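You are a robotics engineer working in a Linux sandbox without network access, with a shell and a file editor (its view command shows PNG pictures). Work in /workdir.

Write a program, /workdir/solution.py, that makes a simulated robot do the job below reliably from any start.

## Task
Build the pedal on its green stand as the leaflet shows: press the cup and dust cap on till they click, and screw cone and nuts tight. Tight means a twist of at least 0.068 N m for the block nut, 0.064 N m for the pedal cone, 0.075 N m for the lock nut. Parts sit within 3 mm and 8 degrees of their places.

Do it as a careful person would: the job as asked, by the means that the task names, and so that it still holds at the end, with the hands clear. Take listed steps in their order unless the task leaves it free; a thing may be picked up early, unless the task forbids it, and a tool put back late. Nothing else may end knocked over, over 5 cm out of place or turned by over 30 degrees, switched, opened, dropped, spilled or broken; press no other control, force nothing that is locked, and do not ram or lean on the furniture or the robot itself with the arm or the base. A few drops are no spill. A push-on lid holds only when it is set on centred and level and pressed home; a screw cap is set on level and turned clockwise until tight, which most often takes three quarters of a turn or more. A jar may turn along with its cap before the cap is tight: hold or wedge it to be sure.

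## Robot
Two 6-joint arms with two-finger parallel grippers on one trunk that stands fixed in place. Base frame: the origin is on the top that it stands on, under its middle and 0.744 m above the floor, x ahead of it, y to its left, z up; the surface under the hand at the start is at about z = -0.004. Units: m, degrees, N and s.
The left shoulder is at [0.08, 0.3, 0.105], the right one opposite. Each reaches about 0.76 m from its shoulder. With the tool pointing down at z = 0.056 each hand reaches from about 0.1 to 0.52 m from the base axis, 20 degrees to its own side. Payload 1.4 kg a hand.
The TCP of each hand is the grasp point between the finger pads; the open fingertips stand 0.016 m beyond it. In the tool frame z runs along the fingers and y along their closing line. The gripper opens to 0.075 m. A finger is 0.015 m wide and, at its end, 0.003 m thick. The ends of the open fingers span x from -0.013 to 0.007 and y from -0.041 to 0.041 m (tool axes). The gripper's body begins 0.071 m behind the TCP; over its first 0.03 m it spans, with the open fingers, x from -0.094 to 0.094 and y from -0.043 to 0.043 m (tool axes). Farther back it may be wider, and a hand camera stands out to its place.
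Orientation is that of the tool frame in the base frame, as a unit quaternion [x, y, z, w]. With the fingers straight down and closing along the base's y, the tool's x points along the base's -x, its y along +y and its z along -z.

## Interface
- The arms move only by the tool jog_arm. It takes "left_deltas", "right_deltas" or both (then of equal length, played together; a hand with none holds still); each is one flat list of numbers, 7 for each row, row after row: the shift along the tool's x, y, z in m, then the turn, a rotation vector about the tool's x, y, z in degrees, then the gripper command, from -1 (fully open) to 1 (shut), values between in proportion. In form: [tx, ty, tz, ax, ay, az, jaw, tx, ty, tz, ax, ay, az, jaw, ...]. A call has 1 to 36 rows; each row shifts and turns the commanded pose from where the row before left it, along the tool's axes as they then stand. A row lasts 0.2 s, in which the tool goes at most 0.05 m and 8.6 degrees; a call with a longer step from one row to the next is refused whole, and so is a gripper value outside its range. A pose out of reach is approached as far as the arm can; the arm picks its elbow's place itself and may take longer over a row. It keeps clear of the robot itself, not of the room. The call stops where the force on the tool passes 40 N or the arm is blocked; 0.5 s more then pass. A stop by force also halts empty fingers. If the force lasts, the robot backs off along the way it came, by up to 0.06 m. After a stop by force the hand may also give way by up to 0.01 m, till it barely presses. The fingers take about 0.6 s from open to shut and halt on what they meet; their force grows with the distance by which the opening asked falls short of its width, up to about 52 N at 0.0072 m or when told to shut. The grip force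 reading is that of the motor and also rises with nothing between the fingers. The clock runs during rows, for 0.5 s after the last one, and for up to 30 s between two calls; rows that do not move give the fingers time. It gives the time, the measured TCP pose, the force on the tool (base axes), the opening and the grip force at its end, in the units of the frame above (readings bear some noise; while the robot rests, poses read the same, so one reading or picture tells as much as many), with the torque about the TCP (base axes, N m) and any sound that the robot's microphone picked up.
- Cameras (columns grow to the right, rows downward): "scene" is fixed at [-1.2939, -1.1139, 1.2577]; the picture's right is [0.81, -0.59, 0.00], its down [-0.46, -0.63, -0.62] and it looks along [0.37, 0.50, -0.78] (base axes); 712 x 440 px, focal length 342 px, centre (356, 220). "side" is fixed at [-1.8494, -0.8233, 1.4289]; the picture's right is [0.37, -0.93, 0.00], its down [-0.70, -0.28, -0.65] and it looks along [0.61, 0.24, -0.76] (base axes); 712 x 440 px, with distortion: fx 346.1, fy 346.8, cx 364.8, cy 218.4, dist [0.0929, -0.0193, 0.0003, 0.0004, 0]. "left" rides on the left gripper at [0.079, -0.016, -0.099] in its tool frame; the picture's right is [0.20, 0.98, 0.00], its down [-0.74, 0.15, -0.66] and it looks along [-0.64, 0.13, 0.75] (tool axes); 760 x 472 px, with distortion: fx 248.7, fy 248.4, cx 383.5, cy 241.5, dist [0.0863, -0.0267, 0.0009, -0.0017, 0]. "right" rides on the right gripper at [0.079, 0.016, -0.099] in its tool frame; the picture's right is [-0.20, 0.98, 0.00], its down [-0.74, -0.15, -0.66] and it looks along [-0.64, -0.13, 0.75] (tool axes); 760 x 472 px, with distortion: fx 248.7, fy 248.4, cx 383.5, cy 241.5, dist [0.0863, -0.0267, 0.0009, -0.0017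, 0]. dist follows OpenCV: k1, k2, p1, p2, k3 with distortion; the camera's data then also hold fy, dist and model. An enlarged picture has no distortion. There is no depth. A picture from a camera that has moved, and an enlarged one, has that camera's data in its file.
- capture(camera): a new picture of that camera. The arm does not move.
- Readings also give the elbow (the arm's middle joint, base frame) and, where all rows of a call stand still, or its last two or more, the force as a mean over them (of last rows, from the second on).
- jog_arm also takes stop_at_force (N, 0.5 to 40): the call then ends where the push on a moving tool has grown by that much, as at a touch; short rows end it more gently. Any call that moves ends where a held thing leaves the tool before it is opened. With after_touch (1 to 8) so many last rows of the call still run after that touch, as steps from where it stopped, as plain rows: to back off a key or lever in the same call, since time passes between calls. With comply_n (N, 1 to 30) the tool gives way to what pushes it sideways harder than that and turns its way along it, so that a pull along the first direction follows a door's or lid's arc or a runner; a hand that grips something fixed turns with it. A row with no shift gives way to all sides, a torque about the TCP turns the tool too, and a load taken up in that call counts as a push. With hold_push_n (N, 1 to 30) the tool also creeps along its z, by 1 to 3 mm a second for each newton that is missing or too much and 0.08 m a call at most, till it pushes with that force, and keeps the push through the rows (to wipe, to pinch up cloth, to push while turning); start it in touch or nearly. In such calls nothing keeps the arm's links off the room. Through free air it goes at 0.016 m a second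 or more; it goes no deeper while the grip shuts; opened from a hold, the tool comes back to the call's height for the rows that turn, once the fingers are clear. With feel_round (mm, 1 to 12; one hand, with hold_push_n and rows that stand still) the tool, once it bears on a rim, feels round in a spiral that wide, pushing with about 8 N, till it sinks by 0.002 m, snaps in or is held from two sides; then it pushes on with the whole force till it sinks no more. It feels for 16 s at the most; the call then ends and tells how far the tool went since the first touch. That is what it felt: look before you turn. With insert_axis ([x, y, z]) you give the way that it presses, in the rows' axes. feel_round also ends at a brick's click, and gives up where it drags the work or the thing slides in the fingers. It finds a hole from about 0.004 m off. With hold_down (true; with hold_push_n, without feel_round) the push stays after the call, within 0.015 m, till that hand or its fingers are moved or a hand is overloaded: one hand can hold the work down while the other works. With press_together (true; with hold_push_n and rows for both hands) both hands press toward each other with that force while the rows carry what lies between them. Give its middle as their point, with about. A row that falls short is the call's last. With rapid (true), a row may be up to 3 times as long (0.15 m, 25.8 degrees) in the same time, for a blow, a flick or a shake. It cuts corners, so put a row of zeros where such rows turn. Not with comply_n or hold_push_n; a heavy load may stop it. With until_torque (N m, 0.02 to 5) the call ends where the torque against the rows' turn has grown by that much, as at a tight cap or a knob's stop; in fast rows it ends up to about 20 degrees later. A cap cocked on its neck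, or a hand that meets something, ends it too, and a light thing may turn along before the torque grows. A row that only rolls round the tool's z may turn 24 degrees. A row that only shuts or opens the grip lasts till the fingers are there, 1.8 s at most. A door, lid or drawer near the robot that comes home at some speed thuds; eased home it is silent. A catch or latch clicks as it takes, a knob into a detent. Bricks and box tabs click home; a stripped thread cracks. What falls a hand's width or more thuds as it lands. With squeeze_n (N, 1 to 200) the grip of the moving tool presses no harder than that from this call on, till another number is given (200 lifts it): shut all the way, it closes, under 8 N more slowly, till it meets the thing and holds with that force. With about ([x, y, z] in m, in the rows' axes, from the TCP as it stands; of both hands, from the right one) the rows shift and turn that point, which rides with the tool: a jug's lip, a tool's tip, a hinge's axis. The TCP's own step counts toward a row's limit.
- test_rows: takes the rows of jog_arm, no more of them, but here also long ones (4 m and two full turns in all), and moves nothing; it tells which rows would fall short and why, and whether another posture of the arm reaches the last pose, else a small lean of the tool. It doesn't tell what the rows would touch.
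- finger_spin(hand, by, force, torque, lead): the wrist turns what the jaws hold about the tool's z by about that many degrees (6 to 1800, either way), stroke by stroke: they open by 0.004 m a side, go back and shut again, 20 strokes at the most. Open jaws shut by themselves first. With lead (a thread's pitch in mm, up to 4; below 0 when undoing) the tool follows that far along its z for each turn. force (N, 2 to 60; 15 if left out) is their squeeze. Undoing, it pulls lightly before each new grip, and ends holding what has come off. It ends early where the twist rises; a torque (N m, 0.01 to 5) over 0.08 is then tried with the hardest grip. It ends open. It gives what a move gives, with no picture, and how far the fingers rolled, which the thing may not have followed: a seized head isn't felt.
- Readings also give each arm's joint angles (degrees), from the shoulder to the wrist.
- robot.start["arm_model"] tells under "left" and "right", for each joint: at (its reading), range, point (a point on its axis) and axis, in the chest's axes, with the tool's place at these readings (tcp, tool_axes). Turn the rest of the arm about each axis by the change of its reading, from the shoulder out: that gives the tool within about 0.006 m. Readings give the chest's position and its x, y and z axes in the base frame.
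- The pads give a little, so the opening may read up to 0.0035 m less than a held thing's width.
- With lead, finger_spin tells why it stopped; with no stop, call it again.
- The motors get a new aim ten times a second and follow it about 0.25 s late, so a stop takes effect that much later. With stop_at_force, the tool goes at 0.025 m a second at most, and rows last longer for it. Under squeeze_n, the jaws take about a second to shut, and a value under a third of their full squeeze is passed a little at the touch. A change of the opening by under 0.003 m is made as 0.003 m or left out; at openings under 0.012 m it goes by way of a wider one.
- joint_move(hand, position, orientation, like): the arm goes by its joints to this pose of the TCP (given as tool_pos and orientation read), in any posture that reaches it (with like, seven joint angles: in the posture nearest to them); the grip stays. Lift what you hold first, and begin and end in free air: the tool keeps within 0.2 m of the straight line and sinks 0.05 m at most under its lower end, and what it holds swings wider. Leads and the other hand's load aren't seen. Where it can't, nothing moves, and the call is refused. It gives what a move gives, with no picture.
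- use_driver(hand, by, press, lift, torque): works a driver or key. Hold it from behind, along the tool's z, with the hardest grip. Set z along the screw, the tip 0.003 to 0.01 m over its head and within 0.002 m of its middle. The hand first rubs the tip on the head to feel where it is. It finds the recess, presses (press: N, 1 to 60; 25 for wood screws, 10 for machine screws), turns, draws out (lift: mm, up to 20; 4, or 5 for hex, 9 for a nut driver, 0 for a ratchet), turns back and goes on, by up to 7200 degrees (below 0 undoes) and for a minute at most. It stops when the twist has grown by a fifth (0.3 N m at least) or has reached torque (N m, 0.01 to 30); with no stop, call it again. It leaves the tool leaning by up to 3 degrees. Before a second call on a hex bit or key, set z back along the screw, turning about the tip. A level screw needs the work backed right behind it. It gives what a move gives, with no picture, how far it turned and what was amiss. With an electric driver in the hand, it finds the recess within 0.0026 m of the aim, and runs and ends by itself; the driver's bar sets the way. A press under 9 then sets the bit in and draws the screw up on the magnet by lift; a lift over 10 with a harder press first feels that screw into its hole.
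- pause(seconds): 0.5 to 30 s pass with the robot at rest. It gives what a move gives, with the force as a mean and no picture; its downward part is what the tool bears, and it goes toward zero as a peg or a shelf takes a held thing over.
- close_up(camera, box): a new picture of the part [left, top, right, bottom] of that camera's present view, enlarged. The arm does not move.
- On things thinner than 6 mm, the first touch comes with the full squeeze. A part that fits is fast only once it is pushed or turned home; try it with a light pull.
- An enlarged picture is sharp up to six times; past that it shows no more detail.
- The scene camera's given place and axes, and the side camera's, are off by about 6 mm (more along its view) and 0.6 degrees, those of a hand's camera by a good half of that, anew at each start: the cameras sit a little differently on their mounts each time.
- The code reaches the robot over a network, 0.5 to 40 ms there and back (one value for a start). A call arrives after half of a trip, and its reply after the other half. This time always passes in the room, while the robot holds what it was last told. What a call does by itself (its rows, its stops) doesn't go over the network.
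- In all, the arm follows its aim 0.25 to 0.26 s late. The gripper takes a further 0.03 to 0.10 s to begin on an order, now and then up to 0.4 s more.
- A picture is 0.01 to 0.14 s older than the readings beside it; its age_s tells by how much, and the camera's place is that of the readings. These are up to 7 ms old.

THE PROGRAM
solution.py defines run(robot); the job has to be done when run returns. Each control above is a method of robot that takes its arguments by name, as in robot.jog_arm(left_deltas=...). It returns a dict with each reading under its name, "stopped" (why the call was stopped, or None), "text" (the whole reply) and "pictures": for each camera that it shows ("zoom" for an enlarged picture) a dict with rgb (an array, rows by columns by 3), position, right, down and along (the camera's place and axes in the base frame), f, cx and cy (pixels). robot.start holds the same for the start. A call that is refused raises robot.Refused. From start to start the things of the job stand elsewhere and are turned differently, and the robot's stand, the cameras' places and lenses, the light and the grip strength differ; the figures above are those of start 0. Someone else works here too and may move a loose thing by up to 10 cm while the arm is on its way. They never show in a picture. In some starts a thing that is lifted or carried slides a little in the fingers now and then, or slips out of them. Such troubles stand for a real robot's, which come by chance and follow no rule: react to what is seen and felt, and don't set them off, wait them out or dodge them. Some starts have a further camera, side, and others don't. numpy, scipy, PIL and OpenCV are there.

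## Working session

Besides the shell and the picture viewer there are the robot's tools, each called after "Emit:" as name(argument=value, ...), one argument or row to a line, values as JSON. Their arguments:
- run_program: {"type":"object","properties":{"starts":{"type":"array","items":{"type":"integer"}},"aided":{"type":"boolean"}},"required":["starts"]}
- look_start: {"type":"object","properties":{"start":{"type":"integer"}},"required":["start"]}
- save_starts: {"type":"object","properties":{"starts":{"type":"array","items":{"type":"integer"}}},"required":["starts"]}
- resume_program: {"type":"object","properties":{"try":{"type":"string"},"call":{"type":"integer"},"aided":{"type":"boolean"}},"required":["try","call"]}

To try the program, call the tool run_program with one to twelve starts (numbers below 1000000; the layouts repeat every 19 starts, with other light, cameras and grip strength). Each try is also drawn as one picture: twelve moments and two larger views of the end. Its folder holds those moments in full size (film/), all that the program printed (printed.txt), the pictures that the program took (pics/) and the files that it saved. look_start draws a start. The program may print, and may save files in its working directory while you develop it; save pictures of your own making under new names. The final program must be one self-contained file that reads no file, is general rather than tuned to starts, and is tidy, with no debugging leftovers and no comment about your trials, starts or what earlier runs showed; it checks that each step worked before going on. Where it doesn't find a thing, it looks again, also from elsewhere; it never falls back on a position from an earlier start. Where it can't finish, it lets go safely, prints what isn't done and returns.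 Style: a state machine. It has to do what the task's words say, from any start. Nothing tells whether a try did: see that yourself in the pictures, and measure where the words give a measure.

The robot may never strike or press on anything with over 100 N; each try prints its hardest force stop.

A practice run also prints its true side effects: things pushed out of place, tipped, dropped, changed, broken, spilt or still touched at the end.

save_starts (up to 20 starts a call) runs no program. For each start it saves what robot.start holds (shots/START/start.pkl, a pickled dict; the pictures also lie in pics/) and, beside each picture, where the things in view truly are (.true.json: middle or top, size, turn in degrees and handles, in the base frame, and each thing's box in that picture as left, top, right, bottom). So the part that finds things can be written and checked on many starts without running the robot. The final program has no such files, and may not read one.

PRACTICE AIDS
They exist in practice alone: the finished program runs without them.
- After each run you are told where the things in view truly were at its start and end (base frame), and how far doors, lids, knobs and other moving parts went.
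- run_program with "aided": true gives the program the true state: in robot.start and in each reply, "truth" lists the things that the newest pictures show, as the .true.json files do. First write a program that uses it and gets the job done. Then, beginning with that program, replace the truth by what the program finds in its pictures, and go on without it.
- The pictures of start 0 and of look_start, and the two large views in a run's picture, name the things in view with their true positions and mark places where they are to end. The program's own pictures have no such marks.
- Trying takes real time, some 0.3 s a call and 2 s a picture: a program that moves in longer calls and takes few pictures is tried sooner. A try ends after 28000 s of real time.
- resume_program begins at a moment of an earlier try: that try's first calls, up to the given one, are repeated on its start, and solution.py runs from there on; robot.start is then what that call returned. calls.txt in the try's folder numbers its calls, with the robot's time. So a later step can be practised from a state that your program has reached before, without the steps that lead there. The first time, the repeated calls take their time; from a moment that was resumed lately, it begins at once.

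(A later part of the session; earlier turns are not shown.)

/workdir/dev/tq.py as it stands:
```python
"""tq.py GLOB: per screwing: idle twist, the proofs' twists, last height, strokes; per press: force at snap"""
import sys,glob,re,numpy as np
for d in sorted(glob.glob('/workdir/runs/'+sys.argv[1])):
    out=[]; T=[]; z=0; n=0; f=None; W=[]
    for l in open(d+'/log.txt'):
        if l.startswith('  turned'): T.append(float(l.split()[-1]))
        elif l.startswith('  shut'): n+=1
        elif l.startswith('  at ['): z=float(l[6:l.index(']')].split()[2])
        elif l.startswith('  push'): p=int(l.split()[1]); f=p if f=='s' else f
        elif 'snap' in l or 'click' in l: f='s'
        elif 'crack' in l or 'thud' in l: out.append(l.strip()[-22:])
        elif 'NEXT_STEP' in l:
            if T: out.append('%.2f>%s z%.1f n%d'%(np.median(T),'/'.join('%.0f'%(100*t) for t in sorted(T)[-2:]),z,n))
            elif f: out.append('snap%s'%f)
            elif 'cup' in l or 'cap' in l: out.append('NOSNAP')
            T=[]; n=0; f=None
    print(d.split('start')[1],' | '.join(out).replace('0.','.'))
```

Emit:
run_program(
  starts=[190,191,192,194,195,196,197,198,199,200,201,204],
)

```text
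start 190: the program ran to its end; ended at 3177 s after 2142 calls; force stops 0; side effects: none; picture: runs/031_start190/film.png
truly, at the start (base frame, m): chrome barrel middle [0.477, 0.16, 0.042], turned -131.0 degrees; tread block middle [0.503, 0.237, 0.042], turned -54.0 degrees; tread block middle [0.622, 0.206, 0.03], turned -144.0 degrees; end plate middle [0.429, 0.249, 0.012], turned -131.0 degrees; ball cage middle [0.29, -0.055, 0.012], turned -131.0 degrees; block nut middle [0.507, 0.3, 0.012], turned -131.0 degrees; block nut middle [0.469, 0.333, 0.012], turned -131.0 degrees; pedal cup middle [0.409, 0.052, 0.009], turned -1.0 degrees; pedal cone middle [0.25, -0.1, 0.012], turned -131.0 degrees; dust cap middle [0.212, -0.184, 0.003], turned -3.0 degrees; pedal stand middle [0.364, 0.106, 0.085], turned -131.0 degrees; rubber-block footpedal board middle [0.364, 0.106, 0.003], turned -131.0 degrees; leaflet middle [0.524, -0.122, 0.123], turned -129.0 degrees; green work shorts middle [0.723, 0.478, 0.024], its own corners (two of the hem, then the upper outer ends) [[0.761, 0.506, -0.008], [0.657, 0.584, -0.009], [0.589, 0.505, -0.004], [0.684, 0.388, -0.008]], the middle of its top edge [0.653, 0.513, -0.008], 18% lying open
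truly, at the end (base frame, m): chrome barrel middle [0.364, 0.106, 0.098], turned -139.0 degrees; tread block middle [0.381, 0.125, 0.098], turned -47.0 degrees; tread block middle [0.347, 0.086, 0.098], turned -134.0 degrees; end plate middle [0.364, 0.107, 0.139], turned -132.0 degrees; copper washer middle [0.364, 0.106, 0.157], turned -100.0 degrees; block nut middle [0.347, 0.087, 0.144], turned 125.0 degrees; block nut middle [0.381, 0.126, 0.144], turned 150.0 degrees; pedal cup middle [0.364, 0.106, 0.142], turned 5.0 degrees; lock nut middle [0.364, 0.106, 0.162], turned -115.0 degrees; dust cap middle [0.364, 0.106, 0.157], turned -32.0 degrees; pedal stand middle [0.364, 0.106, 0.085], turned -131.0 degrees; rubber-block footpedal board middle [0.364, 0.106, 0.003], turned -131.0 degrees; leaflet middle [0.524, -0.122, 0.123], turned -129.0 degrees
The barrel is in place.
The tread block is in place.
The tread block is in place.
The end plate is in place.
The block nut is in place.
The block nut is in place.
The cup is in place.
PUT_ON: the ball cage has slid in the fingers
The ball cage is in place.
The cone is in place.
The washer is in place.
The lock nut is in place.
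The dust cap is in place.
The pedal is built.

start 191: the program ran to its end; ended at 3150 s after 2280 calls; force stops 0; side effects: none; picture: runs/031_start191/film.png
truly, at the start (base frame, m): chrome barrel middle [0.378, 0.21, 0.045], turned -87.0 degrees; tread block middle [0.25, 0.024, 0.045], turned -172.0 degrees; tread block middle [0.24, 0.406, 0.033], turned -109.0 degrees; end plate middle [0.282, 0.24, 0.015], turned -87.0 degrees; ball cage middle [0.393, -0.075, 0.015], turned -87.0 degrees; block nut middle [0.302, 0.331, 0.014], turned -87.0 degrees; pedal cup middle [0.437, 0.084, 0.011], turned 33.0 degrees; pedal cone middle [0.396, -0.135, 0.014], turned -87.0 degrees; dust cap middle [0.334, -0.238, 0.006], turned 87.0 degrees; pedal stand middle [0.334, 0.093, 0.087], turned -87.0 degrees; rubber-block footpedal board middle [0.334, 0.093, 0.005], turned -87.0 degrees; leaflet middle [0.596, 0.111, 0.125], turned -80.0 degrees; green work shorts middle [0.334, 0.61, 0.026], its own corners (two of the hem, then the upper outer ends) [[0.342, 0.655, -0.006], [0.213, 0.64, -0.006], [0.219, 0.536, -0.002], [0.369, 0.518, -0.005]], the middle of its top edge [0.26, 0.585, -0.006], 18% lying open; nose spring middle [0.406, -0.234, -0.263], turned -87.0 degrees; saddle spring middle [0.322, -0.233, -0.26], turned -87.0 degrees; saddle spring middle [0.242, -0.237, -0.26], turned -87.0 degrees
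truly, at the end (base frame, m): chrome barrel middle [0.334, 0.093, 0.1], turned -81.0 degrees; tread block middle [0.333, 0.118, 0.1], turned -178.0 degrees; tread block middle [0.335, 0.066, 0.1], turned 94.0 degrees; end plate middle [0.335, 0.093, 0.142], turned -86.0 degrees; block nut middle [0.333, 0.119, 0.146], turned 128.0 degrees; block nut middle [0.336, 0.067, 0.146], turned 89.0 degrees; pedal cup middle [0.335, 0.093, 0.145], turned 64.0 degrees; dust cap middle [0.335, 0.093, 0.16], turned 114.0 degrees; pedal stand middle [0.335, 0.093, 0.087], turned -87.0 degrees; rubber-block footpedal board middle [0.335, 0.093, 0.005], turned -87.0 degrees; leaflet middle [0.596, 0.111, 0.125], turned -80.0 degrees
The barrel is in place.
PUT_ON: the tread block does not go on
The tread block is in place.
The tread block is in place.
The end plate is in place.
The block nut is in place.
The block nut is in place.
The cup is in place.
The ball cage is in place.
FIX: the fingers are not on the cone
FIX: the fingers are not on the cone
FIX: the fingers are not on the cone
The cone is in place.
The washer is in place.
The lock nut is in place.
The dust cap is in place.
The pedal is built.

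start 192: the program ran to its end; ended at 3886 s after 2822 calls; force stops 1, the hardest at 40 N; side effects: none; picture: runs/031_start192/film.png
truly, at the start (base frame, m): chrome barrel middle [0.444, 0.179, 0.046], turned -129.0 degrees; tread block middle [0.271, 0.16, 0.046], turned 14.0 degrees; tread block middle [0.548, 0.23, 0.046], turned 169.0 degrees; end plate middle [0.392, 0.265, 0.016], turned -129.0 degrees; ball cage middle [0.267, -0.044, 0.016], turned -129.0 degrees; block nut middle [0.467, 0.32, 0.015], turned -129.0 degrees; block nut middle [0.428, 0.351, 0.015], turned -129.0 degrees; pedal cup middle [0.34, 0.012, 0.013], turned -109.0 degrees; dust cap middle [0.065, -0.055, 0.007], turned -95.0 degrees; pedal stand middle [0.333, 0.12, 0.088], turned -129.0 degrees; rubber-block footpedal board middle [0.333, 0.12, 0.006], turned -129.0 degrees; leaflet middle [0.54, -0.08, 0.126], turned -125.0 degrees; green work shorts middle [0.675, 0.508, 0.027], its own corners (two of the hem, then the upper outer ends) [[0.712, 0.537, -0.005], [0.605, 0.61, -0.005], [0.54, 0.528, -0.001], [0.64, 0.416, -0.004]], the middle of its top edge [0.603, 0.539, -0.005], 18% lying open; sprung saddle board middle [0.318, 0.132, -0.281], turned -129.0 degrees
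truly, at the end (base frame, m): chrome barrel middle [0.333, 0.121, 0.102], turned -150.0 degrees; tread block middle [0.35, 0.14, 0.102], turned 49.0 degrees; tread block middle [0.316, 0.101, 0.102], turned 140.0 degrees; end plate middle [0.332, 0.12, 0.143], turned -132.0 degrees; copper washer middle [0.333, 0.12, 0.161], turned -125.0 degrees; block nut middle [0.316, 0.101, 0.148], turned 87.0 degrees; block nut middle [0.35, 0.14, 0.148], turned 10.0 degrees; pedal cup middle [0.333, 0.121, 0.146], turned -14.0 degrees; pedal cone middle [0.333, 0.121, 0.155], turned -71.0 degrees; dust cap middle [0.333, 0.121, 0.161], turned 177.0 degrees; pedal stand middle [0.333, 0.121, 0.088], turned -131.0 degrees; rubber-block footpedal board middle [0.334, 0.12, 0.006], turned -129.0 degrees; leaflet middle [0.54, -0.08, 0.126], turned -125.0 degrees
The barrel is in place.
The tread block is in place.
The tread block is in place.
The end plate is in place.
FIX: the fingers are not on the block nut
FIX: the fingers are not on the block nut
FIX: the fingers are not on the block nut
FIX: the fingers are not on the block nut
FIX: the fingers are not on the block nut
FIX: the fingers are not on the block nut
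FIX: the fingers are not on the block nut
FIX: the left arm was stopped: stopped in row 2 (left hand): the force on the tool passed its limit at 40 N (the readings are from after the stop); the commanded pose is now the measured one
FIX: the left arm was stopped: stopped in row 1 (left hand): the held thing left the tool; the commanded pose is now the measured one
The block nut is in place.
FIX: the fingers are not on the block nut
The block nut is in place.
PUT_ON: the right arm was stopped: stopped in row 8 (left hand): the held thing left the tool; the commanded pose is now the measured one
The cup is in place.
The ball cage is in place.
The cone is in place.
The washer is in place.
The lock nut is in place.
The dust cap is in place.
The pedal is built.

start 194: the program ran to its end; ended at 2842 s after 1998 calls; force stops 0; side effects: none; picture: runs/031_start194/film.png
truly, at the start (base frame, m): chrome barrel middle [0.353, 0.174, 0.043], turned -98.0 degrees; tread block middle [0.186, 0.045, 0.043], turned -156.0 degrees; tread block middle [0.378, 0.329, 0.043], turned 38.0 degrees; end plate middle [0.264, 0.222, 0.013], turned -98.0 degrees; ball cage middle [0.313, -0.108, 0.013], turned -98.0 degrees; block nut middle [0.302, 0.307, 0.013], turned -98.0 degrees; pedal cup middle [0.369, -0.04, 0.01], turned -167.0 degrees; pedal cone middle [0.304, -0.168, 0.013], turned -98.0 degrees; dust cap middle [0.235, -0.227, 0.004], turned 177.0 degrees; leaflet middle [0.574, 0.111, 0.124], turned -104.0 degrees; pedal stand middle [0.287, 0.067, 0.086], turned -98.0 degrees; rubber-block footpedal board middle [0.287, 0.067, 0.004], turned -98.0 degrees; green work shorts middle [0.386, 0.574, 0.025], its own corners (two of the hem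, then the upper outer ends) [[0.403, 0.618, -0.008], [0.274, 0.628, -0.008], [0.26, 0.524, -0.003], [0.403, 0.478, -0.007]], the middle of its top edge [0.309, 0.565, -0.008], 18% lying open; nose spring middle [0.295, -0.267, -0.265], turned -98.0 degrees; saddle spring middle [0.213, -0.251, -0.261], turned -98.0 degrees
truly, at the end (base frame, m): chrome barrel middle [0.287, 0.067, 0.099], turned -98.0 degrees; tread block middle [0.283, 0.041, 0.099], turned 172.0 degrees; tread block middle [0.291, 0.093, 0.099], turned -101.0 degrees; end plate middle [0.287, 0.068, 0.14], turned -98.0 degrees; block nut middle [0.291, 0.093, 0.145], turned 139.0 degrees; block nut middle [0.283, 0.042, 0.145], turned 49.0 degrees; pedal cup middle [0.287, 0.067, 0.143], turned 172.0 degrees; dust cap middle [0.287, 0.067, 0.158], turned -166.0 degrees; pedal stand middle [0.287, 0.067, 0.086], turned -99.0 degrees; rubber-block footpedal board middle [0.287, 0.067, 0.004], turned -98.0 degrees; leaflet middle [0.574, 0.111, 0.124], turned -104.0 degrees
The barrel is in place.
The tread block is in place.
The tread block is in place.
The end plate is in place.
The block nut is in place.
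The block nut is in place.
PICK: the cup is not where it was
The cup is in place.
The ball cage is in place.
The cone is in place.
The washer is in place.
The lock nut is in place.
The dust cap is in place.
The pedal is built.

start 195: the program ran to its end; ended at 3209 s after 2272 calls; force stops 0; side effects: none; picture: runs/031_start195/film.png
truly, at the start (base frame, m): chrome barrel middle [0.47, 0.156, 0.05], turned -125.0 degrees; tread block middle [0.518, 0.156, 0.05], turned 11.0 degrees; tread block middle [0.602, 0.317, 0.038], turned -49.0 degrees; end plate middle [0.412, 0.239, 0.02], turned -125.0 degrees; ball cage middle [0.305, -0.077, 0.02], turned -125.0 degrees; block nut middle [0.485, 0.298, 0.02], turned -125.0 degrees; block nut middle [0.444, 0.327, 0.02], turned -125.0 degrees; pedal cup middle [0.473, 0.06, 0.017], turned 65.0 degrees; pedal cone middle [0.27, -0.125, 0.02], turned -125.0 degrees; dust cap middle [0.192, -0.123, 0.023], turned 140.0 degrees; pedal stand middle [0.362, 0.091, 0.093], turned -125.0 degrees; rubber-block footpedal board middle [0.362, 0.091, 0.011], turned -125.0 degrees; leaflet middle [0.546, -0.129, 0.131], turned -124.0 degrees; green work shorts middle [0.682, 0.497, 0.032], its own corners (two of the hem, then the upper outer ends) [[0.717, 0.528, -0.001], [0.607, 0.596, -0.001], [0.547, 0.51, 0.004], [0.653, 0.403, 0.0]], the middle of its top edge [0.609, 0.524, -0.001], 18% lying open
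truly, at the end (base frame, m): chrome barrel middle [0.362, 0.091, 0.106], turned -126.0 degrees; tread block middle [0.346, 0.069, 0.106], turned 54.0 degrees; tread block middle [0.377, 0.111, 0.106], turned -127.0 degrees; end plate middle [0.362, 0.091, 0.147], turned -127.0 degrees; block nut middle [0.347, 0.07, 0.152], turned 75.0 degrees; block nut middle [0.377, 0.112, 0.152], turned 99.0 degrees; pedal cup middle [0.362, 0.091, 0.15], turned 63.0 degrees; dust cap middle [0.362, 0.091, 0.165], turned 169.0 degrees; pedal stand middle [0.362, 0.091, 0.093], turned -126.0 degrees; rubber-block footpedal board middle [0.363, 0.091, 0.011], turned -125.0 degrees; leaflet middle [0.546, -0.129, 0.131], turned -124.0 degrees
The barrel is in place.
The tread block is in place.
The tread block is in place.
The end plate is in place.
The block nut is in place.
FIX: the fingers are not on the block nut
FIX: the fingers are not on the block nut
The block nut is in place.
The cup is in place.
The ball cage is in place.
The cone is in place.
The washer is in place.
The lock nut is in place.
The dust cap is in place.
The pedal is built.

start 196: the program ran to its end; ended at 3252 s after 2462 calls; force stops 0; side effects: none; picture: runs/031_start196/film.png
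truly, at the start (base frame, m): chrome barrel middle [0.431, 0.17, 0.044], turned -95.0 degrees; tread block middle [0.362, 0.144, 0.044], turned -4.0 degrees; tread block middle [0.223, 0.311, 0.006], turned -94.0 degrees; end plate middle [0.339, 0.213, 0.014], turned -95.0 degrees; ball cage middle [0.408, -0.114, 0.014], turned -95.0 degrees; block nut middle [0.371, 0.3, 0.013], turned -95.0 degrees; block nut middle [0.322, 0.304, 0.013], turned -95.0 degrees; pedal cup middle [0.456, -0.037, 0.011], turned 5.0 degrees; pedal cone middle [0.403, -0.174, 0.014], turned -95.0 degrees; dust cap middle [0.335, -0.215, 0.017], turned 175.0 degrees; pedal stand middle [0.372, 0.06, 0.086], turned -95.0 degrees; rubber-block footpedal board middle [0.372, 0.06, 0.005], turned -95.0 degrees; green work shorts middle [0.439, 0.572, 0.025], its own corners (two of the hem, then the upper outer ends) [[0.453, 0.617, -0.007], [0.324, 0.618, -0.007], [0.316, 0.514, -0.003], [0.462, 0.477, -0.006]], the middle of its top edge [0.362, 0.558, -0.007], 18% lying open; leaflet middle [0.635, -0.035, 0.124], turned -90.0 degrees
truly, at the end (base frame, m): chrome barrel middle [0.373, 0.059, 0.1], turned -94.0 degrees; tread block middle [0.375, 0.085, 0.1], turned -98.0 degrees; tread block middle [0.371, 0.033, 0.1], turned -6.0 degrees; end plate middle [0.373, 0.059, 0.141], turned -95.0 degrees; block nut middle [0.375, 0.085, 0.146], turned 154.0 degrees; block nut middle [0.371, 0.033, 0.146], turned 159.0 degrees; pedal cup middle [0.373, 0.059, 0.144], turned -8.0 degrees; dust cap middle [0.373, 0.059, 0.159], turned -154.0 degrees; pedal stand middle [0.373, 0.059, 0.086], turned -95.0 degrees; rubber-block footpedal board middle [0.373, 0.059, 0.005], turned -95.0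 degrees
The barrel is in place.
The tread block is in place.
The tread block is in place.
The end plate is in place.
The block nut is in place.
The block nut is in place.
The cup is in place.
The ball cage is in place.
The cone is in place.
The washer is in place.
The lock nut is in place.
The dust cap is in place.
The pedal is built.

start 197: the program ran to its end; ended at 3015 s after 2153 calls; force stops 0; side effects: none; picture: runs/031_start197/film.png
truly, at the start (base frame, m): chrome barrel middle [0.426, 0.172, 0.052], turned -122.0 degrees; tread block middle [0.261, 0.186, 0.052], turned 52.0 degrees; tread block middle [0.524, 0.282, 0.052], turned 127.0 degrees; end plate middle [0.363, 0.252, 0.022], turned -122.0 degrees; ball cage middle [0.277, -0.071, 0.022], turned -122.0 degrees; block nut middle [0.431, 0.315, 0.022], turned -122.0 degrees; block nut middle [0.389, 0.341, 0.022], turned -122.0 degrees; pedal cup middle [0.361, -0.009, 0.019], turned -24.0 degrees; pedal cone middle [0.245, -0.122, 0.022], turned -122.0 degrees; pedal stand middle [0.323, 0.1, 0.095], turned -122.0 degrees; rubber-block footpedal board middle [0.323, 0.1, 0.013], turned -122.0 degrees; green work shorts middle [0.615, 0.527, 0.034], its own corners (two of the hem, then the upper outer ends) [[0.647, 0.56, 0.001], [0.533, 0.62, 0.001], [0.479, 0.531, 0.006], [0.592, 0.431, 0.002]], the middle of its top edge [0.54, 0.549, 0.001], 18% lying open; leaflet middle [0.531, -0.046, 0.133], turned -119.0 degrees; saddle spring middle [0.129, -0.162, -0.252], turned -122.0 degrees
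truly, at the end (base frame, m): chrome barrel middle [0.323, 0.1, 0.108], turned -121.0 degrees; tread block middle [0.309, 0.077, 0.108], turned 58.0 degrees; tread block middle [0.337, 0.122, 0.108], turned 58.0 degrees; end plate middle [0.323, 0.1, 0.149], turned -122.0 degrees; block nut middle [0.31, 0.078, 0.154], turned 68.0 degrees; block nut middle [0.337, 0.122, 0.154], turned 18.0 degrees; pedal cup middle [0.323, 0.1, 0.152], turned -9.0 degrees; dust cap middle [0.323, 0.1, 0.167], turned -110.0 degrees; pedal stand middle [0.323, 0.1, 0.095], turned -122.0 degrees; rubber-block footpedal board middle [0.323, 0.1, 0.013], turned -122.0 degrees; leaflet middle [0.531, -0.046, 0.133], turned -119.0 degrees
The barrel is in place.
The tread block is in place.
The tread block is in place.
The end plate is in place.
The block nut is in place.
The block nut is in place.
The cup is in place.
The ball cage is in place.
The cone is in place.
The washer is in place.
The lock nut is in place.
The dust cap is in place.
The pedal is built.

start 198: the program ran to its end; ended at 3056 s after 2194 calls; force stops 0; side effects: none; picture: runs/031_start198/film.png
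truly, at the start (base frame, m): chrome barrel middle [0.393, 0.09, 0.044], turned -123.0 degrees; tread block middle [0.391, 0.172, 0.044], turned -111.0 degrees; tread block middle [0.426, 0.319, 0.003], turned 131.0 degrees; end plate middle [0.332, 0.171, 0.014], turned -123.0 degrees; ball cage middle [0.238, -0.15, 0.014], turned -123.0 degrees; block nut middle [0.402, 0.233, 0.013], turned -123.0 degrees; block nut middle [0.359, 0.26, 0.013], turned -123.0 degrees; pedal cup middle [0.271, -0.099, 0.015], turned -123.0 degrees; dust cap middle [0.167, -0.264, 0.005], turned -62.0 degrees; green work shorts middle [0.59, 0.441, 0.025], its own corners (two of the hem, then the upper outer ends) [[0.623, 0.473, -0.007], [0.509, 0.536, -0.007], [0.454, 0.447, -0.003], [0.564, 0.346, -0.006]], the middle of its top edge [0.515, 0.464, -0.007], 18% lying open; pedal stand middle [0.288, 0.02, 0.086], turned -123.0 degrees; rubber-block footpedal board middle [0.288, 0.02, 0.004], turned -123.0 degrees; leaflet middle [0.526, -0.071, 0.124], turned -123.0 degrees; reflector bracket middle [0.209, 0.143, -0.264], turned 147.0 degrees; saddle spring middle [0.089, -0.238, -0.261], turned -123.0 degrees
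truly, at the end (base frame, m): chrome barrel middle [0.289, 0.02, 0.1], turned -130.0 degrees; tread block middle [0.302, 0.042, 0.1], turned 142.0 degrees; tread block middle [0.274, -0.002, 0.1], turned 56.0 degrees; end plate middle [0.288, 0.02, 0.141], turned -123.0 degrees; block nut middle [0.303, 0.042, 0.146], turned 72.0 degrees; block nut middle [0.274, -0.001, 0.146], turned 109.0 degrees; pedal cup middle [0.289, 0.02, 0.144], turned -155.0 degrees; lock nut middle [0.289, 0.02, 0.163], turned -94.0 degrees; dust cap middle [0.289, 0.02, 0.159], turned 157.0 degrees; pedal stand middle [0.289, 0.02, 0.086], turned -123.0 degrees; rubber-block footpedal board middle [0.289, 0.02, 0.004], turned -123.0 degrees; leaflet middle [0.526, -0.071, 0.124], turned -123.0 degrees
The barrel is in place.
PUT_ON: the left arm cannot reach
The tread block is in place.
The tread block is in place.
The end plate is in place.
The block nut is in place.
The block nut is in place.
The cup is in place.
The ball cage is in place.
The cone is in place.
The washer is in place.
The lock nut is in place.
The dust cap is in place.
The pedal is built.

start 199: the program ran to its end; ended at 3168 s after 2257 calls; force stops 0; side effects: none; picture: runs/031_start199/film.png
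truly, at the start (base frame, m): chrome barrel middle [0.397, 0.157, 0.043], turned -95.0 degrees; tread block middle [0.251, 0.217, 0.043], turned -7.0 degrees; tread block middle [0.443, 0.317, 0.043], turned 170.0 degrees; end plate middle [0.306, 0.201, 0.013], turned -95.0 degrees; ball cage middle [0.371, -0.127, 0.013], turned -95.0 degrees; block nut middle [0.339, 0.288, 0.012], turned -95.0 degrees; block nut middle [0.289, 0.293, 0.012], turned -95.0 degrees; pedal cup middle [0.418, 0.0, 0.009], turned -135.0 degrees; pedal cone middle [0.365, -0.186, 0.012], turned -95.0 degrees; dust cap middle [0.321, -0.262, 0.003], turned 173.0 degrees; pedal stand middle [0.337, 0.047, 0.085], turned -95.0 degrees; rubber-block footpedal board middle [0.337, 0.047, 0.003], turned -95.0 degrees; green work shorts middle [0.41, 0.559, 0.024], its own corners (two of the hem, then the upper outer ends) [[0.425, 0.603, -0.008], [0.295, 0.606, -0.008], [0.286, 0.502, -0.004], [0.431, 0.463, -0.007]], the middle of its top edge [0.333, 0.546, -0.008], 18% lying open; leaflet middle [0.592, -0.004, 0.123], turned -101.0 degrees
truly, at the end (base frame, m): chrome barrel middle [0.337, 0.046, 0.098], turned -112.0 degrees; tread block middle [0.335, 0.02, 0.098], turned -6.0 degrees; tread block middle [0.339, 0.072, 0.098], turned 84.0 degrees; end plate middle [0.337, 0.047, 0.14], turned -96.0 degrees; ball cage middle [0.337, 0.046, 0.145], turned -88.0 degrees; copper washer middle [0.337, 0.047, 0.158], turned -55.0 degrees; block nut middle [0.34, 0.073, 0.144], turned 163.0 degrees; block nut middle [0.334, 0.021, 0.144], turned 85.0 degrees; pedal cup middle [0.337, 0.047, 0.143], turned -82.0 degrees; pedal cone middle [0.337, 0.047, 0.152], turned -50.0 degrees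; lock nut middle [0.337, 0.047, 0.162], turned -82.0 degrees; dust cap middle [0.337, 0.047, 0.158], turned 19.0 degrees; pedal stand middle [0.337, 0.047, 0.085], turned -96.0 degrees; rubber-block footpedal board middle [0.337, 0.047, 0.003], turned -95.0 degrees
The barrel is in place.
The tread block is in place.
The tread block is in place.
The end plate is in place.
The block nut is in place.
The block nut is in place.
PICK: the cup is not where it was
The cup is in place.
The ball cage is in place.
The cone is in place.
The washer is in place.
FIX: the fingers are not on the lock nut
The lock nut is in place.
The dust cap is in place.
The pedal is built.

start 200: the program ran to its end; ended at 3219 s after 2421 calls; force stops 0; side effects: none; picture: runs/031_start200/film.png
truly, at the start (base frame, m): chrome barrel middle [0.45, 0.164, 0.046], turned -123.0 degrees; tread block middle [0.369, 0.296, 0.046], turned 173.0 degrees; tread block middle [0.55, 0.216, 0.046], turned -1.0 degrees; end plate middle [0.389, 0.245, 0.016], turned -123.0 degrees; ball cage middle [0.296, -0.076, 0.016], turned -123.0 degrees; block nut middle [0.459, 0.307, 0.016], turned -123.0 degrees; block nut middle [0.417, 0.334, 0.016], turned -123.0 degrees; pedal cup middle [0.314, -0.006, 0.013], turned 6.0 degrees; pedal cone middle [0.263, -0.126, 0.016], turned -123.0 degrees; lock nut middle [0.22, -0.027, 0.015], turned -123.0 degrees; dust cap middle [0.218, -0.112, 0.019], turned -56.0 degrees; pedal stand middle [0.346, 0.094, 0.089], turned -123.0 degrees; rubber-block footpedal board middle [0.346, 0.094, 0.007], turned -123.0 degrees; leaflet middle [0.529, -0.1, 0.127], turned -124.0 degrees; green work shorts middle [0.648, 0.514, 0.028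], its own corners (two of the hem, then the upper outer ends) [[0.681, 0.547, -0.004], [0.568, 0.609, -0.005], [0.511, 0.521, 0.0], [0.622, 0.419, -0.004]], the middle of its top edge [0.573, 0.538, -0.004], 18% lying open; nose spring middle [0.213, -0.213, -0.262], turned -123.0 degrees
truly, at the end (base frame, m): chrome barrel middle [0.347, 0.094, 0.102], turned -142.0 degrees; tread block middle [0.332, 0.073, 0.102], turned 146.0 degrees; tread block middle [0.361, 0.116, 0.102], turned -35.0 degrees; end plate middle [0.346, 0.094, 0.143], turned 55.0 degrees; copper washer middle [0.364, 0.053, 0.027], turned -153.0 degrees; block nut middle [0.332, 0.073, 0.148], turned 86.0 degrees; block nut middle [0.361, 0.116, 0.148], turned 30.0 degrees; pedal cup middle [0.347, 0.095, 0.146], turned 67.0 degrees; dust cap middle [0.347, 0.095, 0.161], turned -15.0 degrees; pedal stand middle [0.347, 0.095, 0.089], turned -124.0 degrees; rubber-block footpedal board middle [0.346, 0.094, 0.007], turned -123.0 degrees; leaflet middle [0.529, -0.1, 0.127], turned -124.0 degrees
The barrel is in place.
The tread block is in place.
The tread block is in place.
The end plate is in place.
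FIX: the left arm was stopped: stopped in row 2 (left hand): the held thing left the tool; the commanded pose is now the measured one
The block nut is in place.
The block nut is in place.
The cup is in place.
The ball cage is in place.
The cone is in place.
PUT_ON: the washer does not go on
The washer is in place.
The lock nut is in place.
The dust cap is in place.
The pedal is built.

start 201: the program ran to its end; ended at 2953 s after 2045 calls; force stops 0; side effects: none; picture: runs/031_start201/film.png
truly, at the start (base frame, m): chrome barrel middle [0.35, 0.197, 0.046], turned -95.0 degrees; tread block middle [0.213, 0.106, 0.046], turned -30.0 degrees; tread block middle [0.341, 0.396, 0.034], turned 156.0 degrees; end plate middle [0.258, 0.239, 0.017], turned -95.0 degrees; ball cage middle [0.327, -0.087, 0.016], turned -95.0 degrees; block nut middle [0.29, 0.327, 0.016], turned -95.0 degrees; pedal cup middle [0.379, 0.027, 0.013], turned -179.0 degrees; pedal cone middle [0.322, -0.147, 0.016], turned -95.0 degrees; dust cap middle [0.385, -0.241, 0.007], turned 45.0 degrees; pedal stand middle [0.291, 0.086, 0.089], turned -95.0 degrees; rubber-block footpedal board middle [0.291, 0.086, 0.007], turned -95.0 degrees; green work shorts middle [0.357, 0.599, 0.028], its own corners (two of the hem, then the upper outer ends) [[0.372, 0.643, -0.004], [0.242, 0.645, -0.004], [0.234, 0.541, 0.0], [0.38, 0.503, -0.003]], the middle of its top edge [0.281, 0.585, -0.004], 18% lying open; leaflet middle [0.575, 0.018, 0.127], turned -93.0 degrees
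truly, at the end (base frame, m): chrome barrel middle [0.291, 0.086, 0.102], turned -113.0 degrees; tread block middle [0.293, 0.112, 0.102], turned -99.0 degrees; tread block middle [0.288, 0.06, 0.102], turned 85.0 degrees; end plate middle [0.29, 0.086, 0.144], turned -95.0 degrees; block nut middle [0.293, 0.112, 0.148], turned 70.0 degrees; block nut middle [0.289, 0.06, 0.148], turned 80.0 degrees; pedal cup middle [0.291, 0.086, 0.147], turned -155.0 degrees; dust cap middle [0.291, 0.086, 0.162], turned 9.0 degrees; pedal stand middle [0.291, 0.086, 0.089], turned -95.0 degrees; rubber-block footpedal board middle [0.291, 0.086, 0.007], turned -95.0 degrees; leaflet middle [0.575, 0.018, 0.127], turned -93.0 degrees
The barrel is in place.
The tread block is in place.
The tread block is in place.
The end plate is in place.
The block nut is in place.
The block nut is in place.
The cup is in place.
The ball cage is in place.
The cone is in place.
PICK: the left arm was stopped: stopped in row 1 (left hand): the held thing left the tool; the commanded pose is now the measured one
The washer is in place.
The lock nut is in place.
The dust cap is in place.
The pedal is built.

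start 204: the program ran to its end; ended at 826 s after 468 calls; force stops 0; side effects: none; picture: runs/031_start204/film.png
truly, at the start (base frame, m): chrome barrel middle [0.479, 0.146, 0.045], turned -143.0 degrees; tread block middle [0.269, 0.153, 0.045], turned 163.0 degrees; tread block middle [0.633, 0.121, 0.006], turned 30.0 degrees; end plate middle [0.45, 0.243, 0.015], turned -143.0 degrees; block nut middle [0.537, 0.277, 0.015], turned -143.0 degrees; block nut middle [0.507, 0.317, 0.015], turned -143.0 degrees; pedal stand middle [0.357, 0.117, 0.088], turned -143.0 degrees; rubber-block footpedal board middle [0.357, 0.117, 0.006], turned -143.0 degrees; leaflet middle [0.519, -0.096, 0.126], turned -141.0 degrees; green work shorts middle [0.785, 0.406, 0.027], its own corners (two of the hem, then the upper outer ends) [[0.828, 0.425, -0.005], [0.743, 0.523, -0.006], [0.66, 0.46, -0.001], [0.729, 0.326, -0.005]], the middle of its top edge [0.724, 0.454, -0.005], 18% lying open; sprung saddle board middle [0.345, 0.133, -0.281], turned -143.0 degrees
truly, at the end (base frame, m): chrome barrel middle [0.357, 0.117, 0.101], turned -142.0 degrees; tread block middle [0.269, 0.153, 0.045], turned 163.0 degrees; tread block middle [0.633, 0.121, 0.006], turned 30.0 degrees; end plate middle [0.45, 0.243, 0.015], turned -143.0 degrees; ball cage middle [0.251, -0.025, 0.015], turned -143.0 degrees; copper washer middle [0.245, 0.083, 0.015], turned -143.0 degrees; block nut middle [0.537, 0.277, 0.015], turned -143.0 degrees; block nut middle [0.507, 0.317, 0.015], turned -143.0 degrees; pedal cup middle [0.344, -0.019, 0.012], turned 22.0 degrees; lock nut middle [0.197, 0.047, 0.014], turned -143.0 degrees; dust cap middle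 [0.256, -0.121, 0.006], turned 26.0 degrees; pedal stand middle [0.357, 0.117, 0.088], turned -143.0 degrees; rubber-block footpedal board middle [0.357, 0.117, 0.006], turned -143.0 degrees; leaflet middle [0.519, -0.096, 0.126], turned -141.0 degrees
The barrel is in place.
PICK: no arm can take the tread block
PICK: the tread block has moved
PICK: the tread block is not where it was
PICK: the tread block is not where it was
PICK: the tread block is not where it was
PICK: the tread block is not where it was
PICK: the tread block is not where it was
PICK: the tread block is not where it was
PICK: the tread block is not where it was
PICK: the tread block is not where it was
Not done: tread block, tread block, end plate, block nut, block nut, cup, ball cage, cone, washer, lock nut, dust cap
```

```bash
cd /workdir; cd dev; export PYTHONPATH=.:$PYTHONPATH; python3 tq.py '031*'; for r in ../runs/031*; do tail -1 $r/log.txt; done
```

```text
190 .10>24/24 z138.1 n26 | .10>23/25 z138.1 n17 | snap20 | .10>28/36 z144.1 n19 | .11>25/29 z156.1 n19 | snap16
191 .10>21/22 z138.2 n19 | .11>22/25 z137.9 n17 | snap20 | .10>28/34 z144.4 n21 | .11>26/26 z156.2 n20 | snap20
192 .09>24/24 z138.2 n32 | .11>23/26 z138.5 n22 | one', 'heard': 'thud'} | snap24 | .09>26/31 z144.5 n16 | .10>23/25 z156.3 n20 | snap28
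194 .09>20/21 z138.0 n17 | .09>26/27 z137.8 n17 | snap20 | .09>30/32 z144.3 n16 | .10>22/30 z156.3 n20 | snap20
195 .11>22/23 z138.4 n20 | .11>25/31 z138.5 n23 | snap20 | .11>26/35 z144.4 n19 | .12>27/28 z156.0 n20 | snap24
196 .10>23/24 z138.4 n22 | .10>23/26 z138.5 n29 | snap24 | .10>25/30 z144.6 n19 | .11>28/30 z156.3 n23 | snap16
197 .08>20/21 z138.5 n22 | .08>22/23 z138.6 n20 | snap24 | .08>23/29 z144.4 n19 | .09>22/23 z156.0 n20 | snap12
198 .12>24/24 z138.7 n16 | .11>24/24 z138.7 n20 | snap24 | .11>26/35 z144.6 n17 | .11>25/27 z156.5 n20 | snap20
199 .11>22/23 z138.3 n19 | .09>21/22 z138.2 n20 | snap24 | .11>27/34 z144.4 n18 | .11>26/26 z156.1 n22 | snap20
200 .10>24/25 z138.5 n23 | .09>24/29 z138.6 n20 | snap24 | .10>26/26 z144.4 n20 | _arm {'heard': 'thud'} | .11>26/28 z156.1 n20 | snap16
201 .10>23/23 z138.3 n20 | .08>23/24 z138.6 n20 | snap20 | .10>27/28 z144.3 n19 | .10>24/25 z156.0 n20 | snap16
204 
[2142 3177s 5879w 464c p531] END
[2280 3150s 5916w 428c p603] END
[2822 3886s 7367w 536c p747] END
[1998 2842s 5326w 384c p523] END
[2272 3210s 6299w 430c p553] END
[2462 3252s 6282w 442c p635] END
[2153 3015s 5914w 394c p537] END
[2194 3056s 5816w 453c p559] END
[2257 3168s 5820w 433c p580] END
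[2421 3219s 6280w 435c p665] END
[2045 2953s 5408w 384c p494] END
[468 826s 1257w 256c p149] END
```

```bash
cd /workdir; grep -vE "test_rows|^   (part|pedal)|^  at " runs/031_start204/log.txt | awk '/== FIND/{f=1} f' | cut -c1-210 | head -90
```

```text
[115 169s 217w 30c p40] == FIND barrel
  visit [ 0.12 -0.04  0.01] left 340
   crept [ 0.26 -0.21  0.52]
  peg 42 washer [0.9] [ 0.55  0.15 -0.58]
  peg 43 lock nut [0.87] [ 0.09 -0.33  1.79]
  patch 44 [ 93. 100.   8.] ['cup0 1.49 (m0.62 e1.00 f0.90 o0.00)', 'cup180 1.41 (m0.53 e1.00 f0.93 o0.00)']
  patch 45 [219. 119.   8.] ['dust cap90 1.36 (m0.57 e0.99 f0.86 o0.06)', 'cup108 0.76 (m0.33 e0.82 f0.98 o0.36)']
  FOUND washer [110.55 -39.86   9.2 ] [-0.   -0.01  1.  ]
  FOUND lock nut [170.09 -40.34  11.04] [-0. -0.  1.]
  again 46 [('cup', 1.0, np.float64(2.18))]
  FOUND cup [ 92.65 103.73   3.25] [0.01 0.   1.  ]
  FOUND dust cap [225.93 131.58  -2.52] [ 0.19  0.98 -0.01]
  visit [-0.12  0.04  0.01] left 307
  peg 48 barrel [0.89] [-0.58 -0.33  2.04]
  patch 49 [-151.  -45.    8.] ['end plate0 1.71 (m0.82 e1.00 f0.97 o0.00)', 'dust cap90 0.85 (m0.41 e0.55 f0.91 o0.16)']
  patch 50 [-224.  149.    8.] ['tread block90 1.59 (m0.79 e1.00 f0.84 o0.06)', 'dust cap90 0.48 (m0.36 e0.51 f0.90 o0.46)']
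  patch 51 [ 42. -71.   8.] ['barrel0 0.80 (m0.65 e0.95 f0.60 o0.60)', 'dust cap180 0.72 (m0.38 e1.00 f0.46 o0.40)']
  FOUND barrel [-115.39   49.56   42.04] [ 0. -0.  1.]
  FOUND end plate [-150.66  -45.62    7.9 ] [0.01 0.01 1.  ]
  FOUND tread block [-224.51  162.19    0.22] [0.12 0.99 0.01]
  visit [0.16 0.04 0.01] right 284
  peg 53 ball cage [0.71] [1.75 1.31 0.7 ]
  peg 54 cone [0.84, 0.41] [1.65 1.52 0.12]
  FOUND ball cage [171.75  51.29  10.7 ] [-0.   -0.01  1.  ]
  FOUND cone [231.66  51.5    9.82] [ 0. -0.  1.]
  visit [-0.24 -0.08  0.01] left 260
  peg 56 block nut [0.85] [-2.52 -3.09 -0.62]
  peg 57 block nut [0.83] [-3.12 -2.48 -1.54]
  patch 58 [-225.  106.    8.] ['tread block90 1.35 (m0.81 e0.96 f0.09 o0.06)', 'cup180 0.68 (m0.37 e0.98 f0.43 o0.40)']
  patch 59 [-156.  148.    8.] ['barrel90 1.09 (m0.90 e0.78 f0.60 o0.46)', 'tread block90 0.99 (m0.82 e0.77 f0.21 o0.36)']
  FOUND block nut [-242.48  -73.06    8.83] [0.01 0.01 1.  ]
  FOUND block nut [-243.07  -22.47    7.91] [0.01 0.   1.  ]
  FOUND tread block [-227.53  160.34   -0.84] [0.11 0.99 0.01]
[154 239s 437w 65c p60] == PICK barrel
   crept [0.63 0.35 0.38]
   crept [0.46 0.34 0.39]
   crept [0.46 0.34 0.39]
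   crept [ 0.6  -0.02  0.08]
   crept [ 0.6  -0.02  0.08]
   crept [ 0.6  -0.02  0.08]
   crept [0.5  0.36 0.34]
   crept [0.5  0.36 0.34]
   crept [0.5  0.36 0.34]
  grasp left [-0.33 -2.38  2.04  2.58 -0.18 -0.48] width 0.0166 0.0175 26.3
  hold True 0.0166 [36.72 -0.05 63.56] [-0.58  0.   -0.81]
[207 305s 533w 77c p73] == PUT_ON barrel
  hold True 0.0166 [36.5   0.   63.82] [-0.58  0.   -0.82]
   crept [0.16 0.54 0.41]
   crept [0.16 0.54 0.41]
   crept [0.16 0.54 0.41]
  entering
  entered True
[278 372s 648w 85c p96] == CHECK barrel
  released
[280 372s 651w 86c p98] == NEXT_STEP barrel
[280 372s 651w 86c p98] == DECIDE tread block
[280 372s 651w 86c p98] == PICK tread block
[280 372s 691w 101c p98] SETBACK PICK Impasse('no arm can take the tread block')
[280 372s 691w 101c p98] == RECOVER tread block
[284 391s 702w 101c p98] == DECIDE tread block
[284 391s 702w 101c p98] == FIND tread block
  visit [-0.24  0.12  0.01] left 340
  patch 99 [-444.   69.    8.] ['tread block90 0.34 (m0.68 e0.54 f1.00 o0.96)', 'dust cap90 0.26 (m0.46 e0.43 f1.00 o0.76)']
  patch 100 [-227.  187.    8.] ['tread block90 1.42 (m0.82 e1.00 f0.22 o0.06)', 'dust cap90 1.04 (m0.69 e0.98 f0.76 o0.46)']
  patch 101 [-125.   46.    8.] ['lock nut0 0.61 (m0.33 e1.00 f0.26 o0.40)', 'block nut90 0.45 (m0.39 e0.75 f0.27 o0.46)']
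  patch 102 [-65.  20.   8.] ['dust cap90 0.79 (m0.34 e1.00 f0.05 o0.16)', 'tread block0 0.68 (m0.37 e1.00 f0.02 o0.30)']
  FOUND tread block [-226.63  160.81   -0.55] [0.11 0.99 0.01]
  visit [-0.2   0.08  0.01] left 314
  patch 104 [-443.    8.    8.] ['tread block90 0.27 (m0.47 e0.32 f0.90 o0.66)']
  visit [0.08 0.04 0.01] left 291
  patch 106 [ 47. -77.   8.] ['tread block0 1.42 (m0.53 e1.00 f0.98 o0.00)', 'dust cap90 0.93 (m0.51 e1.00 f0.94 o0.46)']
  patch 107 [105.  52.   8.] ['washer0 0.71 (m0.46 e1.00 f0.15 o0.40)', 'lock nut0 0.64 (m0.39 e1.00 f0.19 o0.40)']
  FOUND tread block [ 46.93 -79.92  40.83] [0.01 0.01 1.  ]
[305 441s 775w 122c p108] == PICK tread block
[310 473s 809w 134c p109] SETBACK PICK Setback('the tread block has moved')
[310 473s 809w 134c p109] == RECOVER tread block
  sight 109 right 0.66 [ 0.1 -1.   0.2  0.1 -0.  -0. ]
  stand moved 0.6564823656640822 [-0.11  0.89  0.    0.    0.    0.03]
[317 483s 817w 135c p110] == DECIDE tread block
[317 483s 817w 135c p110] == PICK tread block
[323 500s 842w 145c p112] SETBACK PICK Setback('the tread block is not where it was')
[323 500s 842w 145c p112] == RECOVER tread block
[327 504s 845w 145c p112] == DECIDE tread block
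[327 504s 845w 145c p112] == FIND tread block
  visit [ 0.04 -0.08  0.01] left 340
  patch 113 [ 59. -81.   8.] ['tread block0 1.84 (m0.95 e1.00 f0.96 o0.00)', 'dust cap90 0.85 (m0.62 e0.68 f0.95 o0.46)']
  FOUND tread block [ 49.08 -81.53  37.5 ] [-0.  0.  1.]
[333 516s 860w 149c p114] == PICK tread block
[339 542s 896w 161c p116] SETBACK PICK Setback('the tread block is not where it was')
[339 542s 896w 161c p116] == RECOVER tread block
```

```bash
cd /workdir; grep -vE "test_rows|patch|crept" runs/031_start204/log.txt | awk '/^\[305/{f=1} f' | cut -c1-150 | grep -vE "RECOVER|DECIDE|visit|== FIND" | head -50; cd dev; export PYTHONPATH=.:$PYTHONPATH; cat ov.py; python3 ov.py 031_start204 108 110 111 114 115 113 -s0.6 -c3
```

```text
[305 441s 775w 122c p108] == PICK tread block
   part  108 right 0.93/56 [-1.3 -1.9 -2. ]
[310 473s 809w 134c p109] SETBACK PICK Setback('the tread block has moved')
  sight 109 right 0.66 [ 0.1 -1.   0.2  0.1 -0.  -0. ]
  stand moved 0.6564823656640822 [-0.11  0.89  0.    0.    0.    0.03]
[317 483s 817w 135c p110] == PICK tread block
   part  110 right 0.00/1 
   part  111 right 0.00/1 
[323 500s 842w 145c p112] SETBACK PICK Setback('the tread block is not where it was')
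  FOUND tread block [ 49.08 -81.53  37.5 ] [-0.  0.  1.]
[333 516s 860w 149c p114] == PICK tread block
   part  114 right 0.00/1 
   part  115 right 0.00/1 
[339 542s 896w 161c p116] SETBACK PICK Setback('the tread block is not where it was')
  FOUND tread block [ 48.47 -80.8   37.93] [-0.    0.01  1.  ]
[349 558s 911w 164c p118] == PICK tread block
   part  118 right 0.00/1 
   part  119 right 0.00/1 
[355 581s 939w 175c p120] SETBACK PICK Setback('the tread block is not where it was')
  sight 120 right 0.64 [ 0.3 -0.9 -0.1  0.2 -0.   0. ]
  stand moved 0.6427565407669412 [-0.33  0.79  0.    0.    0.   -0.02]
  FOUND tread block [ 50.13 -82.33  37.73] [ 0. -0.  1.]
[369 606s 968w 179c p123] == PICK tread block
   part  123 right 0.00/1 
   part  124 right 0.00/1 
[375 631s 1010w 191c p125] SETBACK PICK Setback('the tread block is not where it was')
  FOUND tread block [ 50.65 -82.08  37.53] [ 0. -0.  1.]
[385 647s 1028w 194c p127] == PICK tread block
   part  127 right 0.00/1 
   part  128 right 0.00/1 
[391 672s 1072w 207c p129] SETBACK PICK Setback('the tread block is not where it was')
  FOUND tread block [ 48.75 -81.4   37.89] [-0.  0.  1.]
[401 688s 1088w 210c p131] == PICK tread block
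   part  131 right 0.00/1 
   part  132 right 0.00/1 
[407 714s 1124w 222c p133] SETBACK PICK Setback('the tread block is not where it was')
  sight 133 right 0.64 [ 0.1 -1.   0.   0.1 -0.  -0. ]
  stand moved 0.6388333226258041 [-0.17  0.86  0.    0.    0.    0.02]
  FOUND tread block [ 50.61 -81.21  38.01] [-0.01  0.01  1.  ]
[426 739s 1152w 229c p139] == PICK tread block
   part  139 right 0.00/1 
   part  140 right 0.00/1 
[432 763s 1191w 241c p141] SETBACK PICK Setback('the tread block is not where it was')
  FOUND tread block [ 48.91 -81.27  37.71] [-0.  0.  1.]
[452 786s 1218w 245c p147] == PICK tread block
   part  147 right 0.00/1 
   part  148 right 0.00/1 
[458 811s 1246w 256c p149] SETBACK PICK Setback('the tread block is not where it was')
[458 811s 1246w 256c p149] == FINISH tread block
[468 826s 1257w 256c p149] END
"""overlay: ov.py run n n [run n ..] [-raw] [-cCOLS] [-sSCALE]"""
from common import *
KINDS={s.kind.name:s.kind for s in STEPS}
def overlay(e,raw=False,hands=True):
    v=view(e); im=v.rgb.copy()
    if '-g' in sys.argv: im=(255*(im/255.)**.5).astype(np.uint8)
    if raw: return im
    im=draw(v,[(STAND,HERE)],im,(0,255,255))
    for name,F,held in e['parts']:
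        if F is not None: im=draw(v,[(KINDS[name].shape,F)],im,(255,0,0) if held else (255,0,255))
    if hands:
        v.blockers=[]
        for hand,w,mount,pts in e['arms']:
            im=draw(v,[(s,hand@pose(EY*k*w/2)) for k,s in FINGERS.items()],im,(255,255,0))
    return im
if __name__=='__main__':
    a=sys.argv[1:]; raw='-raw' in a; cols=2; sc=1; ims=[]
    for x in a:
        if x.startswith('-c'): cols=int(x[2:])
        if x.startswith('-s'): sc=float(x[2:])
    for x in a:
        if x[0]=='-': continue
        if not x.isdigit(): run=x; V={e['n']:e for e in views(x)}; continue
        n=int(x); n=min(k for k in V if k>=n)
        im=np.ascontiguousarray(overlay(V[n],raw)[::-1,::-1]); im=cv2.resize(im,(int(760*sc),int(472*sc)),interpolation=cv2.INTER_AREA); cv2.putText(im,'%s %d %s'%(run.split('start')[-1],n,V[n]['side'][0]),(4,16),0,.55,(255,60,60),2); ims.append(im)
    while len(ims)%cols: ims.append(0*ims[0])
    cv2.imwrite('/workdir/pics/m.png',np.vstack([np.hstack(ims[i:i+cols]) for i in range(0,len(ims),cols)])[:,:,::-1])
```

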